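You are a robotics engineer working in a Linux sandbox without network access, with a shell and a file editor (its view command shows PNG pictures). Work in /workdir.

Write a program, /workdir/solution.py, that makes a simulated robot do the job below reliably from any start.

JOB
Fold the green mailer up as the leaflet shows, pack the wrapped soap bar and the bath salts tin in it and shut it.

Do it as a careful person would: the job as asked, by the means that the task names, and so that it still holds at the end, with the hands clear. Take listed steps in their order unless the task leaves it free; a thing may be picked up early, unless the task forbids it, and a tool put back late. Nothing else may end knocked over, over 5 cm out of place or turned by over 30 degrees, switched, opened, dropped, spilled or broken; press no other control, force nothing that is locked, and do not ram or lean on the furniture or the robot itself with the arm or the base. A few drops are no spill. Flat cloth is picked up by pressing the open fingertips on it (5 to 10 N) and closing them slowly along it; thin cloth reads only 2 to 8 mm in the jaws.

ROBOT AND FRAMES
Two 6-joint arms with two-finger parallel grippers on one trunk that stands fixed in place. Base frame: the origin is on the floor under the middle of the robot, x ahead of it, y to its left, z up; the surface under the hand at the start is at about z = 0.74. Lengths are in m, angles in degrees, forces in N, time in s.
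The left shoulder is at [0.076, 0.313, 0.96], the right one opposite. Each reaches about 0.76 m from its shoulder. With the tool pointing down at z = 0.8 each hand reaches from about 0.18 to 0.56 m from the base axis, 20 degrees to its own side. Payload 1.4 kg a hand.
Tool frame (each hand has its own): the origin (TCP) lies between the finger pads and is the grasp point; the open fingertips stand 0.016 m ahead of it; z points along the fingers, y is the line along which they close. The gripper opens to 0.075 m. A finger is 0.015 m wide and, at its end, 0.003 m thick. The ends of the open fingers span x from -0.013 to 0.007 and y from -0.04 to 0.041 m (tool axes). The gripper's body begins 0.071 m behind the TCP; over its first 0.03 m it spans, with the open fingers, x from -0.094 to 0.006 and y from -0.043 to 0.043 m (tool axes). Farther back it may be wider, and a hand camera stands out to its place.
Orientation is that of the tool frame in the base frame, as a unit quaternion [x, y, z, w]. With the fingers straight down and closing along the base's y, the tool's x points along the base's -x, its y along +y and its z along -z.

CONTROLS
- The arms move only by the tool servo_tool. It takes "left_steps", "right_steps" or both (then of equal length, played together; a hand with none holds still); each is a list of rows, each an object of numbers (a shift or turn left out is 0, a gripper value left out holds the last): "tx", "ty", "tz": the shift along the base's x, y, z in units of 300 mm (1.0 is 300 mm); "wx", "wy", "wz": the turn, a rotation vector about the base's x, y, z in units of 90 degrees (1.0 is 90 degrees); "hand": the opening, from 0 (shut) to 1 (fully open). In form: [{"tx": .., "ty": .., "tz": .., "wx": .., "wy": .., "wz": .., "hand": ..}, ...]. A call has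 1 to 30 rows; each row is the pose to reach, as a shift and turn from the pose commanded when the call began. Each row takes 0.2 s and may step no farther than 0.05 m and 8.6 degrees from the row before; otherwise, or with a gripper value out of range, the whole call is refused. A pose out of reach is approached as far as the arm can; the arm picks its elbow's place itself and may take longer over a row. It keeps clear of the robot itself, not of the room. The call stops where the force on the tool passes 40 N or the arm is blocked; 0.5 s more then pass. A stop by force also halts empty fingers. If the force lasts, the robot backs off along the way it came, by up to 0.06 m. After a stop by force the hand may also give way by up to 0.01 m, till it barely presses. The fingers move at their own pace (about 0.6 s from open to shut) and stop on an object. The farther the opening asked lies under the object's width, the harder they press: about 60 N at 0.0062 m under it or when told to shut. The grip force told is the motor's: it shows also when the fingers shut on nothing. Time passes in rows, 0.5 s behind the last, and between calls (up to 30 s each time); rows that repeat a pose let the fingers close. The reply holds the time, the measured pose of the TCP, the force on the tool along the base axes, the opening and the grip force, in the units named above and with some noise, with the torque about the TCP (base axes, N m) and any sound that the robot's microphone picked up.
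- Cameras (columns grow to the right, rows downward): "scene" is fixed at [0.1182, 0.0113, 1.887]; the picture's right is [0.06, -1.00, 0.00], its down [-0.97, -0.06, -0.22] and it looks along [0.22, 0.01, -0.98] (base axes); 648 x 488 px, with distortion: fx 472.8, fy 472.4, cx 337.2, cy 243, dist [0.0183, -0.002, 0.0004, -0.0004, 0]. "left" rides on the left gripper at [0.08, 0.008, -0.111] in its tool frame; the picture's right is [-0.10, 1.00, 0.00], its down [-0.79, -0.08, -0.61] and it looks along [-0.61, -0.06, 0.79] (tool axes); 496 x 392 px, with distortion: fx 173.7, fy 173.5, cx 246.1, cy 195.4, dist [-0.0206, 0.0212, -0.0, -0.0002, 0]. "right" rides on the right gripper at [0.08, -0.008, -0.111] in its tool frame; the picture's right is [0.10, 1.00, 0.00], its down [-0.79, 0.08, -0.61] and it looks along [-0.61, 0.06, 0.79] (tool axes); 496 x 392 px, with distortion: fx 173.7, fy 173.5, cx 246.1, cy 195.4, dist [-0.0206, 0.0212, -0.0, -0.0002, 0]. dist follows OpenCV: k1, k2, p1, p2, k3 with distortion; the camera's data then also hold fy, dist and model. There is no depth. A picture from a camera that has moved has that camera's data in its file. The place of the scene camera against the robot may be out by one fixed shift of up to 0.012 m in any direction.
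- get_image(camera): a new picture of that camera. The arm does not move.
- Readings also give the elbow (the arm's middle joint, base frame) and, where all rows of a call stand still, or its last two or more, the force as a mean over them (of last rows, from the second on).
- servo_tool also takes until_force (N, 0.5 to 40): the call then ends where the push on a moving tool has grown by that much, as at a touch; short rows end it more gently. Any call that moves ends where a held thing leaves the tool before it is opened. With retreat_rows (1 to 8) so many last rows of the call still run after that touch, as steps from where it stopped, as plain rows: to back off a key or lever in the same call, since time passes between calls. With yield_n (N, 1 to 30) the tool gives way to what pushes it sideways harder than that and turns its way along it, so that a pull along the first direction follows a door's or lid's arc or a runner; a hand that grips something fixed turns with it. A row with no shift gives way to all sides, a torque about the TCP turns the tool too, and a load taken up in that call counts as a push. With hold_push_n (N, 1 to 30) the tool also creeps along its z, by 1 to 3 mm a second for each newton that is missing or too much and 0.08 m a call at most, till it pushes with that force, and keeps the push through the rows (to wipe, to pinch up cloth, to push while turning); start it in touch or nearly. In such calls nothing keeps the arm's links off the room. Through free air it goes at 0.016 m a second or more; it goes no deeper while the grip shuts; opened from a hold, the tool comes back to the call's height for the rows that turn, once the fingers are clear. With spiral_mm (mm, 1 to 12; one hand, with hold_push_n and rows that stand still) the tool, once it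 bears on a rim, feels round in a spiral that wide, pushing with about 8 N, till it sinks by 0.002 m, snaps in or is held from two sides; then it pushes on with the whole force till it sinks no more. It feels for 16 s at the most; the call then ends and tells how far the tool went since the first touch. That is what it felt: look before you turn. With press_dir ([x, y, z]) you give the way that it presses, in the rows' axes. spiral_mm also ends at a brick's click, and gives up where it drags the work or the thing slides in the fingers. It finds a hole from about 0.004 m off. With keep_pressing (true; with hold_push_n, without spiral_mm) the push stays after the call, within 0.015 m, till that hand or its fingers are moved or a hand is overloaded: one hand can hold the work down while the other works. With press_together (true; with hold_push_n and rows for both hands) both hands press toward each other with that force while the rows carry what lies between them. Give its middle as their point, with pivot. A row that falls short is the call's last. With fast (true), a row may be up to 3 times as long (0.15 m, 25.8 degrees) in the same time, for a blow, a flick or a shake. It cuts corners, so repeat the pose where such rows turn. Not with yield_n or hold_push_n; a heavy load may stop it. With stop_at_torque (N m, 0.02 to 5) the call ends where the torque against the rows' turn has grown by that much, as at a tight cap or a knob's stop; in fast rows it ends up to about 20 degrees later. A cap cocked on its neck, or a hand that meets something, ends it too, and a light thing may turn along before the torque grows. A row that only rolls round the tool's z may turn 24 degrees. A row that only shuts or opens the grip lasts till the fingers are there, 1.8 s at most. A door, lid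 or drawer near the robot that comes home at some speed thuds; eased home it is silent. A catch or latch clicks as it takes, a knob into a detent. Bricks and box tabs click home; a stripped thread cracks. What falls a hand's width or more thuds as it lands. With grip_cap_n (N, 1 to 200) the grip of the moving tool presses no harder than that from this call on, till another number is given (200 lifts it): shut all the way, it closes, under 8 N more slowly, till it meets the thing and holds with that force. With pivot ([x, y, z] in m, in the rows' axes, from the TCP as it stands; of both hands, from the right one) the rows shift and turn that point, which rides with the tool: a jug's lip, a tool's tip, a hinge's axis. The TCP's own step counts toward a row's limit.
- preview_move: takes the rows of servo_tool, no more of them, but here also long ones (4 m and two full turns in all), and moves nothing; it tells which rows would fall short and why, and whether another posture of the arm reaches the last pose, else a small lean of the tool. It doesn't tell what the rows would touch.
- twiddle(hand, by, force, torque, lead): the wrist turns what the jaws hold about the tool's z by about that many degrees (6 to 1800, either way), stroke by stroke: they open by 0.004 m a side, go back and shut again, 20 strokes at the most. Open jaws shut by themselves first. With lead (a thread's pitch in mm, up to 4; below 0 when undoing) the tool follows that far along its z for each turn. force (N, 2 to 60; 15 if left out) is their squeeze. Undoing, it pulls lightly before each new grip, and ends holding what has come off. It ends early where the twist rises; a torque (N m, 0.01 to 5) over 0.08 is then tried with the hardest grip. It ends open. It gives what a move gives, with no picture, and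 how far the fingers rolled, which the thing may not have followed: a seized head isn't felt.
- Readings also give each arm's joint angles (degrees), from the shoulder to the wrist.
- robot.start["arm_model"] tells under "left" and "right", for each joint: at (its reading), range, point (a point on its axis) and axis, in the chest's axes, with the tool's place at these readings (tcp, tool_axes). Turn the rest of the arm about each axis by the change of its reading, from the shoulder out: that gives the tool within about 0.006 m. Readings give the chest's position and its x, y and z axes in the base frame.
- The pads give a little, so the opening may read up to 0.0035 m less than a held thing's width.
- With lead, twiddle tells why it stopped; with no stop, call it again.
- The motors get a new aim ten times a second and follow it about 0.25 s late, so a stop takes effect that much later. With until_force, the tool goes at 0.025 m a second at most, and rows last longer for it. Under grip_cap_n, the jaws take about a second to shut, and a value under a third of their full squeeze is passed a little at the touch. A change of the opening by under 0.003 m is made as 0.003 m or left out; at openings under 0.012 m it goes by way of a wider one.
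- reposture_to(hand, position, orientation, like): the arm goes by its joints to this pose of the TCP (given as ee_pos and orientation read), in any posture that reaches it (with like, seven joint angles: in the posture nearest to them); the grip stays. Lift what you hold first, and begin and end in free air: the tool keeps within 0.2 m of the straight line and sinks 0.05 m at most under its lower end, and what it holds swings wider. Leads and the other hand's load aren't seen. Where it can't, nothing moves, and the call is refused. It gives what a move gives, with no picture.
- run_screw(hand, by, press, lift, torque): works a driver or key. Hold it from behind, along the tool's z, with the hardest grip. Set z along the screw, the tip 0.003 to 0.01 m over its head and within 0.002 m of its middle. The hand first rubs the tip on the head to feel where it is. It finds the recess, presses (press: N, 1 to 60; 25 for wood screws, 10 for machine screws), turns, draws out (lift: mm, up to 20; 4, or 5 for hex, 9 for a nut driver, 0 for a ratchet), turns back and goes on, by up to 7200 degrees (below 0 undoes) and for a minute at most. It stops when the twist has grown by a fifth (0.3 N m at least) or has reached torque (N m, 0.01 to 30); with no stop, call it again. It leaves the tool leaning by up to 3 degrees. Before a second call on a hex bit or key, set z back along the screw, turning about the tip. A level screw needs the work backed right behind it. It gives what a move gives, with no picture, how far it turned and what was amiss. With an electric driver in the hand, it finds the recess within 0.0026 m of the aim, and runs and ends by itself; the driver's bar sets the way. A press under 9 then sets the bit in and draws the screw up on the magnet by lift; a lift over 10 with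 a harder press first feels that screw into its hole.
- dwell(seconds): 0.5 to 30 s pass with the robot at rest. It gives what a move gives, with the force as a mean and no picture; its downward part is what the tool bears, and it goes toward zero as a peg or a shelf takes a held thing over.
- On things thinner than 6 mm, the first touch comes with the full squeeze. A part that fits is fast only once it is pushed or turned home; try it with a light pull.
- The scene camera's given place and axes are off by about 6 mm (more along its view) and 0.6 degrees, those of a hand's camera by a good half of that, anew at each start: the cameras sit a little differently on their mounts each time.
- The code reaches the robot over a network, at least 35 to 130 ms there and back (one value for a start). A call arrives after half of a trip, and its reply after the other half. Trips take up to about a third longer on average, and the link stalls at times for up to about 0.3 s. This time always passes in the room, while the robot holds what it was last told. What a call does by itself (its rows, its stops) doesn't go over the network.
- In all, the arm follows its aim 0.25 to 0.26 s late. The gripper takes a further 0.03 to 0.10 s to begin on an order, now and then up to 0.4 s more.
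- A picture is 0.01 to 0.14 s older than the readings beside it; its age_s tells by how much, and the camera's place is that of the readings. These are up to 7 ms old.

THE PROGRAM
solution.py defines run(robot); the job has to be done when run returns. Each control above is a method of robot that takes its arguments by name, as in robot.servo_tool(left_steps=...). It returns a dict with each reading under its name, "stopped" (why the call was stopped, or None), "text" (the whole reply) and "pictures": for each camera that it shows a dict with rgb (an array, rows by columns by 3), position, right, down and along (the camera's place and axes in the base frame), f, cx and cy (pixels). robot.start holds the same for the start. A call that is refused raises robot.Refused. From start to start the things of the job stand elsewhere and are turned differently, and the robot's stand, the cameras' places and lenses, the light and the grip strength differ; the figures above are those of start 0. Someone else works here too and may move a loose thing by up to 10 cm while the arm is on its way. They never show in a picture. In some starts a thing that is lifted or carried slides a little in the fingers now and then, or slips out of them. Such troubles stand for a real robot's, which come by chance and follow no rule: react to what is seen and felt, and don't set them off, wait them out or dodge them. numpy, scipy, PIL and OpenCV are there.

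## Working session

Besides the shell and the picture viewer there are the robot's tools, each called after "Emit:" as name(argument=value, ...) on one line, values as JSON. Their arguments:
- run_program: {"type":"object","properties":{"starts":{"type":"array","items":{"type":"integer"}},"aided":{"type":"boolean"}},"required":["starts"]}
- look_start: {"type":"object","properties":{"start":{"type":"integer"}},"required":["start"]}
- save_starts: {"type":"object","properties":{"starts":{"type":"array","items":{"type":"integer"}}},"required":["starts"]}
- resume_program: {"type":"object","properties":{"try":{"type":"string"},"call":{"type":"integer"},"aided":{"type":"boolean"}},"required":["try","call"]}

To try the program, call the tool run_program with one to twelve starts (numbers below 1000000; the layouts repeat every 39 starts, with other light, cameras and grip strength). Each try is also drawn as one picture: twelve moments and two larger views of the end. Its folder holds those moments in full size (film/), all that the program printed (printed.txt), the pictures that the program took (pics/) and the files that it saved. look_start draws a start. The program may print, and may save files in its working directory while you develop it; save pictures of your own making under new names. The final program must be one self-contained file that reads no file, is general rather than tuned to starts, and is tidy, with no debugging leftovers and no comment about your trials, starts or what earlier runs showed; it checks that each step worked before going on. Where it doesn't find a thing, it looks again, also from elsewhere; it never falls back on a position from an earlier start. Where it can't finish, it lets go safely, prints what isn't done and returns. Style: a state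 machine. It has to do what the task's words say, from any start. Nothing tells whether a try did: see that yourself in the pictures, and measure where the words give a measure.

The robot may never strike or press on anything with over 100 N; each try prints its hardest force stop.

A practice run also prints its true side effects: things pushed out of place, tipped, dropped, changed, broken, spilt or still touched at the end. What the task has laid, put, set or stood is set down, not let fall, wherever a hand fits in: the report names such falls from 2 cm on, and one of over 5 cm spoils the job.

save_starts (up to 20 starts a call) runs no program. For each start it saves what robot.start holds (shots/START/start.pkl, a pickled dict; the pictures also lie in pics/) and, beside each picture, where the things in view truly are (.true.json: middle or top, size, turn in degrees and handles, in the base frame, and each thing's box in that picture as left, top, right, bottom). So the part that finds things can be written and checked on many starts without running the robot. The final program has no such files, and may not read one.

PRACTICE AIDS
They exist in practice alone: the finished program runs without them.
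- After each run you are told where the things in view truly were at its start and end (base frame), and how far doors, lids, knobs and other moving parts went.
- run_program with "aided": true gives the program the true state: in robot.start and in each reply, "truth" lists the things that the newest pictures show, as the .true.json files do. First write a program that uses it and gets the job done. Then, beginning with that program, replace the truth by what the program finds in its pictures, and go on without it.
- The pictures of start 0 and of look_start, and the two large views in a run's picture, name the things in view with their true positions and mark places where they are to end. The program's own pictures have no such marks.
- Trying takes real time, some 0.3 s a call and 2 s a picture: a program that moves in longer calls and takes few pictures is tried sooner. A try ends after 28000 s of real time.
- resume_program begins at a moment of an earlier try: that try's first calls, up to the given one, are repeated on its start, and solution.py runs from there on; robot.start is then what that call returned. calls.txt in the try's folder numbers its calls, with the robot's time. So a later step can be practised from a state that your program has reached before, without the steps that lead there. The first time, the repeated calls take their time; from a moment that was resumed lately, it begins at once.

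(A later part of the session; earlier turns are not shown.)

```bash
cd /workdir && for r in 110 111 113 114 115; do echo == $r; DROP="wingL|lid|earFL|earBL|earFR|earBR" W=150 ./rl runs/${r}_start12 "" 22 | sed 's/0\.3[0-9]*,0\.0[0-9]*,-8[0-9.]* //' | cut -c1-135; done
```

```text
== 110

[422] SEE 0.92 [0.366 0.005] -88.1 off [-0.4 0.7 0.1] err [1.5 1. -0.3] front=90(-2) back=93(+2) topR=2(-1) innerR=24(+2)
[425] . outer up front=92 back=89 outerR=90 topR=8 innerR=27 | [86.6 -9. 72.6] err [-1. 2. 0.6] F [0.8, -2.4, -0.7] w 0.0
[427] . twisted front=92 back=89 outerR=90 topR=10 innerR=34 | [85.6 -5.5 71.5] err [2.3 5.2 3.6] F [0.6, -1.1, -1.5] w 0.0
[429] . ridge 30 front=92 back=89 outerR=90 topR=17 innerR=38 | [83.4 -5.8 70.1] err [2. 5.8 2.3] F [-3.9, -6.8, 5.1] w 0.0
[431] . ridge 55 front=92 back=89 outerR=90 topR=66 innerR=24 | [78.7 -5.8 66.3] err [1.9 8.3 -0.2] F [-2.4, -6.4, 10.6] w 0.0
[433] . ridge 80 front=92 back=89 outerR=90 topR=69 innerR=25 | [78. -6. 64.] err [1.8 7.5 -0.5] F [-1.8, -6.0, 18.1] w 0.0
 TEXT 434 right hand out of reach, approached as far as the arm can: row 4 (row 4: the arm would meet the other arm; short by 0.006 m a
 ~~~~^^^^^
<run_path>.Trouble: a move was stopped: out of reach

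== 111

[422] SEE 0.92 [0.366 0.005] -88.1 off [-0.5 0.7 0.] err [1.4 2. -0.3] front=90(-2) back=93(+2) topR=2(-1) innerR=24(+2)
[425] . outer up front=92 back=89 outerR=90 topR=8 innerR=28 | [88.7 -12.3 68.1] err [-4.4 1.6 1.4] F [3.4, -3.4, -2.2] w 0.0
[427] . ridge 25 front=92 back=89 outerR=90 topR=12 innerR=32 | [88. -12.7 68.] err [-4.7 1.5 1.2] F [-1.2, -3.3, 0.0] w 0.0
[429] . ridge 45 front=92 back=89 outerR=90 topR=23 innerR=34 | [87.1 -12.9 67.1] err [-4.9 0.9 1.] F [-0.3, -6.7, 4.4] w 0.0
[431] . ridge 62 front=92 back=89 outerR=90 topR=66 innerR=24 | [84.6 -13. 64.1] err [-5.1 2.3 -1.] F [0.3, -4.6, 7.4] w 0.0
[433] . ridge 80 front=92 back=89 outerR=90 topR=69 innerR=24 | [84.6 -13.5 62.9] err [-5.6 1.5 -0.9] F [-0.9, -5.4, 17.9] w 0.0
[435] . ridge 92 front=92 back=89 outerR=90 topR=71 innerR=23 | [85.2 -13. 62.6] err [-5.1 0.6 -0.3] F [-2.5, -1.1, 20.5] w 0.0
[437] . ridge 96 front=91 back=89 outerR=90 topR=74 innerR=27 | [86.6 -12.2 62.5] err [-4.2 -0.9 0.1] F [-2.2, -0.2, 21.2] w 0.0
[439] . eased front=91 back=89 outerR=90 topR=66 innerR=24 | [84.8 -12.8 64.5] err [-4.9 1.2 1.1] F [1.7, 1.0, 3.4] w 0.0
[441] . untwisted front=91 back=89 outerR=83 topR=78 innerR=36 | [81.2 -13.7 62.1] err [-5.6 -2.6 -0.1] F [3.7, 0.4, 5.1] w 0.0
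[443] . opened front=91 back=89 outerR=84 topR=72 innerR=46 | [70. -15.1 66.6] err [-8.8 19.7 11.3] F [-1.6, 3.5, 10.8] w 0.027
[445] . 135 front=91 back=89 outerR=84 topR=71 innerR=48 | [68.9 -13.1 63.2] err [-6. 14.5 18.] F [-5.4, -1.0, 11.9] w 0.0271
[447] . rolled front=91 back=89 outerR=89 topR=88 innerR=80 | [65.8 -6.8 35.] err [0.5 19.9 11.4] F [-3.2, 1.3, 6.3] w 0.0219
[449] . low front=91 back=89 outerR=89 topR=88 innerR=80 | [65.5 -6.4 32.7] err [0.8 22.9 12.7] F [-2.4, 4.5, 7.7] w 0.0175
[451] . pinched front=91 back=89 outerR=89 topR=88 innerR=80 | [73. -4.8 27.4] err [2.7 15.5 7.4] F [-3.3, 2.6, 5.7] w 0.0
clicks 0
[453] . pinched hard front=91 back=89 outerR=89 topR=88 innerR=80 | [73. -4.8 27.3] err [2.7 15.5 7.3] F [-2.7, 1.9, 5.2] w 0.0
clicks 0
== 113

[445] . opened front=91 back=89 outerR=89 topR=92 innerR=63 | [77.8 -5.8 20.9] err [2.1 2.3 0.9] F [-3.7, -3.9, 1.5] w 0.0271
[447] . low front=91 back=89 outerR=89 topR=96 innerR=64 | [77.5 -6.6 7.1] err [1.4 1.5 1.1] F [-4.9, -2.4, 1.6] w 0.0271
[449] . pinched 10 front=91 back=88 outerR=90 topR=76 innerR=98 | [83.9 -7.3 7.8] err [0.7 0.1 1.8] F [1.9, -0.2, 0.5] w 0.0124
clicks 0
[451] . pinched 20 front=91 back=88 outerR=90 topR=73 innerR=107 | [87.3 -7.5 7.3] err [0.5 -1.3 1.3] F [3.5, 1.0, 5.2] w 0.0058
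clicks 0
[453] . pinched 40 front=91 back=88 outerR=90 topR=73 innerR=107 | [87.9 -6.9 7.8] err [1.1 0.1 1.8] F [3.9, 3.1, -0.1] w 0.0056
clicks 0
[455] . pinched 60 front=91 back=88 outerR=90 topR=73 innerR=107 | [87.7 -6.9 7.8] err [1.1 0.3 1.8] F [6.2, 2.1, 0.2] w 0.0054
clicks 0
[457] . opened front=91 back=88 outerR=90 topR=73 innerR=105 | [87.5 -7. 7.1] err [1. 0.5 -0.9] F [2.7, 1.8, -1.4] w 0.0274
[459] . up front=91 back=88 outerR=90 topR=73 innerR=105 | [88.9 -7.1 89.4] err [0.9 -0.8 -0.6] F [-0.6, -0.3, -2.8] w 0.0274
== 114

[461] . over front=91 back=88 outerR=90 topR=73 innerR=105 | [86.4 -4.6 65.9] err [-0.7 1.6 -0.1] F [0.4, 0.6, 1.7] w 0.0
[463] . pressed 5 front=91 back=88 outerR=90 topR=73 innerR=105 | [86.9 -4.6 64.] err [-0.7 1.1 -0.] F [-4.7, -2.5, 4.3] w 0.0
clicks 0
[465] . pressed 10 front=91 back=88 outerR=90 topR=73 innerR=105 | [86. -5.1 63.5] err [-1.1 1.9 -0.5] F [-2.4, -2.7, 10.6] w 0.0
clicks 0
[467] . pressed 15 front=91 back=88 outerR=90 topR=73 innerR=105 | [86.9 -5.9 62.8] err [-1.9 1.1 -1.2] F [2.7, 2.2, 13.2] w 0.0
clicks 0
[469] . pressed 20 front=91 back=88 outerR=90 topR=73 innerR=105 | [86.7 -5.9 62.1] err [-2. 1.2 -1.9] F [-2.4, 0.0, 20.1] w 0.0
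clicks 0
[471] . pressed 25 front=91 back=88 outerR=90 topR=74 innerR=105 | [87.7 -8.4 60.4] err [-4.4 0.2 -3.6] F [2.5, 1.9, 21.7] w 0.0
clicks 0
[473] . up front=91 back=88 outerR=90 topR=73 innerR=105 | [87.6 -6.1 91.6] err [1.8 0.5 1.6] F [-0.4, -0.9, -2.1] w 0.0
== 115

[462] . pinched 3 front=91 back=88 outerR=90 topR=73 innerR=107 | [88.5 -7.7 15.5] err [0.3 -0.5 -0.5] F [3.1, 1.9, 0.1] w 0.0063
 TEXT 463 heard: click, click
[464] . pressed 8 front=91 back=88 outerR=90 topR=88 innerR=92 | [87.8 -9.5 12.7] err [-1.5 0.1 0.7] F [-1.0, 0.8, 10.9] w 0.0063
clicks 2 6.8
[466] . opened front=91 back=88 outerR=90 topR=88 innerR=92 | [91.5 -13.5 4.] err [-5.3 -3.7 -8.] F [-0.6, -1.6, 0.5] w 0.0203
[468] . up front=91 back=88 outerR=90 topR=88 innerR=92 | [89.4 -6.4 88.2] err [1.6 -1.3 -1.8] F [-0.6, -0.2, -2.6] w 0.0243
```

```bash
cd /workdir && cat src/e_model.py | sed -n 1,75p; ls exp | tr '\n' ' '
```

```text
# ---------------------------------------------------------------- the mailer's shape

def _panels():
    """The flat blank in mm, x to the right and y toward the lid.

    For each panel: the panel it hangs on, a point of its crease, the crease's axis, its outline.
    """
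    ear = [(88.4, 58.5), (137, 58.5), (139.5, 61), (139.5, 101), (115, 114.5), (88.4, 116.5)]
    notch = [(-10.5, -117.6), (-7.4, -110.2), (0, -107.1), (7.4, -110.2), (10.5, -117.6)]
    corner = [(77.7, 227.3), (77.7, 263), (76, 271.5), (71.2, 279), (64, 283.8), (55.5, 285.5)]
    panels = {
        'base': (None, None, None, [(-90.8, -56), (90.8, -56), (90.8, 56), (-90.8, 56)]),
        'front': ('base', (0, -56), (-1, 0), [(-88.4, -56), (-88.4, -117.6), *notch, (88.4, -117.6), (88.4, -56)]),
        'back': ('base', (0, 56), (1, 0), [(-88.4, 56), (88.4, 56), (88.4, 118), (-88.4, 118)]),
        'lid': ('back', (0, 118), (1, 0), [(-82.6, 118), (82.6, 118), (82.6, 227.3), (-82.6, 227.3)]),
        'tuck': ('lid', (0, 227.3), (1, 0), corner + [(-x, y) for x, y in corner[::-1]])}
    for side, s in (('R', 1), ('L', -1)):
        for name, parent, x, outline in (
                ('outer', 'base', 90.8, [(90.8, -56), (152.8, -56), (152.8, 56), (90.8, 56)]),
                ('top', 'outer' + side, 152.8, [(152.8, -53.6), (157.6, -53.6), (157.6, 53.6), (152.8, 53.6)]),
                ('inner', 'top' + side, 157.6, [(157.6, -53.6), (217, -50.5), (217, 50.5), (157.6, 53.6)]),
                ('earF', 'front', 88.4, [(x, -y) for x, y in ear[::-1]]),
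                ('earB', 'back', 88.4, ear),
                ('wing', 'lid', 82.6, [(82.6, 122), (95, 124), (110, 134), (124, 150), (135.5, 167), (135.5, 204),
                                       (82.6, 223.5)])):
            panels[name + side] = (parent, (s * x, 0), (0, -s), [(s * a, b) for a, b in outline[::s]])
    return panels


PANELS = _panels()
NAMES = list(PANELS)
OUTLINE = {name: np.array([mm(x, y, 0) for x, y in panel[3]]) for name, panel in PANELS.items()}


def _along(outline, step):
    """Points along an outline, and its direction at each."""
    points, ways = [], []
    for a, b in zip(outline, np.roll(outline, -1, 0)):
        count = max(1, int(np.linalg.norm(b - a) / step))
        points += [a + (b - a) * (k + 0.5) / count for k in range(count)]
        ways += [unit(b - a)] * count
    return np.array(points), np.array(ways)


_RIMS = [_along(OUTLINE[name], 0.005) for name in NAMES]
RIM, RIM_WAY = (np.vstack(part) for part in zip(*_RIMS))
RIM_PANEL = np.concatenate([np.full(len(points), i) for i, (points, _) in enumerate(_RIMS)])
FINE_OUTLINE = {name: np.array([a + (b - a) * k / 4 for a, b in zip(Q, np.roll(Q, -1, 0)) for k in range(4)])
                for name, Q in OUTLINE.items()}


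def _flat_map():
    numbers = np.full((640, 640), -1, np.int16)
    for i, name in enumerate(NAMES):
        cv2.fillPoly(numbers, [np.round((OUTLINE[name][:, :2] * 1000 + 320) * 16).astype(np.int32)], i, shift=4)
    return numbers


def panel_at(points, numbers=_flat_map()):
    """The number of the panel at each of these points of the flat blank, or -1."""
    cells = np.clip(points[..., :2] * 1000 + 320.5, 0, 639).astype(int)
    return numbers[cells[..., 1], cells[..., 0]]


def lineage(name):
    """A panel and those that it hangs on."""
    return [name] + lineage(PANELS[name][0]) if name else []


RIM_CUT = panel_at(RIM + 0.0018 * np.cross(RIM_WAY, UP)) < 0            # cut edges, as against creases
RIM_HANGS_ON = np.array([[crease in lineage(name) for crease in NAMES] for name in NAMES])[RIM_PANEL]


class Mailer:
    """The mailer's pose and the angle of each crease, in degrees from flat."""
all.py cam.py dev.py e1.py e10.py e11.py e12.py e13.py e14.py e15.py e16.py e17.py e18.py e19.py e2.py e20.py e21.py e22.py e23.py e24.py e25.py e26.py e27.py e28.py e29.py e3.py e30.py e31.py e32.py e33.py e34.py e35.py e36.py e37.py e38.py e39.py e4.py e40.py e41.py e42.py e43.py e44.py e45.py e46.py e47.py e48.py e49.py e5.py e50.py e51.py e52.py e53.py e54.py e55.py e56.py e57.py e58.py e59.py e6.py e60.py e61.py e62.py e63.py e64.py e65.py e66.py e67.py e7.py e70.py e71.py e72.py e73.py e74.py e75.py e76.py e77.py e78.py e79.py e8.py e80.py e81.py e82.py e83.py e84.py e85.py e86.py e87.py e88.py e89.py e9.py e90.py kin.py lib0.py model.py ops.py seq.py t.py t1.py upto.py 
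```

```bash
cd /workdir && grep -n -B6 -A2 "TROUBLE" runs/121_start2/log.txt | grep -v "^--" | cut -c1-260 | sed -n 1,40p; echo; grep -n -B6 -A1 "passes\|force" runs/109_start8/log.txt | cut -c1-260 | head -20
```

```text
73-[173] SEE 0.88 0.2s at [0.379 0.006] -87.1 off [ 1.9  1.2 -0.3] err [ 1.2  0.1 -0.1] tilt 0 front=17(+1) wingL=22
74-[175]   . astride M [0.385, 0.005, 0.741] yaw -89.0 tilt 0 front=16 wingL=18
75-   [175]  left tip [0.5508 0.1256 0.7519] box [-110.5  177.8   10.9] err [-2.2 14.5 -3.1] [1.  1.2 1.3] F [-9.2, 4.2, 2.3] w 0.032
76-[177]   . gripped M [0.385, 0.004, 0.741] yaw -93.0 tilt 0 front=16 back=4 lid=9 wingL=37
77-   [177]  left tip [0.5507 0.1133 0.777 ] box [-98.2 177.   36. ] err [5.  2.5 3.8] [-1.2  1.7  2.7] F [11.7, 0.9, -1.7] w 0.0013
78-   TEXT 179 stopped in row 2 (right hand): the force on the tool passed its limit at 40 N (the readings are from after the stop); the commanded pose is now the measured one
79:TROUBLE a move was stopped: stopped in row 2 (right hand): the force on the tool passed its limit at 40 N (the readings are from after the stop); the commanded pose is now the measured one
80-[191] SEE 0.59 0.3s at [ 0.382 -0.004] -99.0 off [  3.1 -10.  -11.9] err [ 2.1  2.  -0.1] tilt 0 front=16 lid=0(+15) wingL=23
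81-PLACE [0.38  0.    0.741] -86 0 0 room 14 here -90 gap 0.039
83-   [198] down right tip [ 0.391  -0.1234  0.8041] box [116.7  27.5  63.1] err [63.2 64.2 61.1] [ -6.8 -19.4   0.2] F [0.4, -0.4, 2.3] w 0.0
84-   [199] dragged left tip [0.3395 0.1887 0.7418] box [-183.6  -71.9    0.8] err [0.7 1.2 0.4] [-0.1 -0.2 -0.1] F [4.8, -1.1, 5.7] w 0.0
85-   [199] dragged right tip [ 0.5121 -0.0631  0.8607] box [ 38.3 137.7 119.7] err [80.5 64.  55.6] [ -7.1 -22.9  -0.1] F [-7.4, -4.6, -0.4] w 0.0
86-   [202] trimmed left tip [0.339  0.1888 0.7418] box [-183.6  -72.4    0.8] err [0.3 1.4 0.4] [-0.  -0.2  0. ] F [5.8, -0.5, 4.7] w 0.0
87-   [202] trimmed right tip [ 0.488  -0.0806  0.8538] box [ 59.3 116.7 112.8] err [79.6 65.5 48.7] [ -7.5 -22.3   0.4] F [3.3, 2.3, -1.3] w 0.0
88-   TEXT 203 right hand out of reach, approached as far as the arm can: row 7 (row 7: the arm can't take that pose from this posture; short by 0.017 m and 0.0 degrees)
89:TROUBLE a move was stopped: out of reach
90-   TEXT 209 right hand out of reach, approached as far as the arm can: row 1 (row 1: the arm can't take that pose from this posture; short by 0.037 m and 7.0 degrees)
91-[213] SEE 0.52 0.3s at [ 0.363 -0.002] -92.9 off [-19.4   1.6   6.1] err [ 1.8 -1.   0.1] tilt 0 front=17 back=0(-57) lid=0(+16) wingL=23(+1)

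86-SAVED call 185 t=306.2 
87-[190] SEE 0.92 0.2s at [0.337 0.028] -87.6 off [ 1.  4. -1.] err [1.1 0.4 0.1] tilt 0 front=13(+0) wingL=41
88-[192]   . astride M [0.339, 0.034, 0.741] yaw -87.0 tilt 0 front=13 wingL=40
89-   [192]  left tip [0.5131 0.1323 0.7547] box [-96.9 179.8  13.7] err [ 0.6  2.  -1.4] [ 0.4 -0.4  0.1] F [1.5, 0.6, 1.8] w 0.0319
90-[194]   . gripped M [0.34, 0.034, 0.741] yaw -89.0 tilt 0 front=13 back=7 lid=9 wingL=41
91-   [194]  left tip [0.5052 0.1289 0.7757] box [-93.9 171.8  34.7] err [ 0.4 -1.   1.5] [-0.9  1.6  1.7] F [7.0, 0.8, -2.7] w 0.0012
92:   TEXT 196 stopped in row 2 (right hand): the force on the tool passed its limit at 40 N (the readings are from after the stop); the commanded pose is now the measured one
93:TROUBLE a move was stopped: stopped in row 2 (right hand): the force on the tool passed its limit at 40 N (the readings are from after the stop); the commanded pose is now the measured one
94-[208] SEE 0.59 0.3s at [0.34  0.028] -90.6 off [ 2.2 -0.  -3. ] err [ 1.3  0.4 -0.3] tilt 0 front=11 earBR=0(+5) earBL=0(+5) wingL=42(+4)
```

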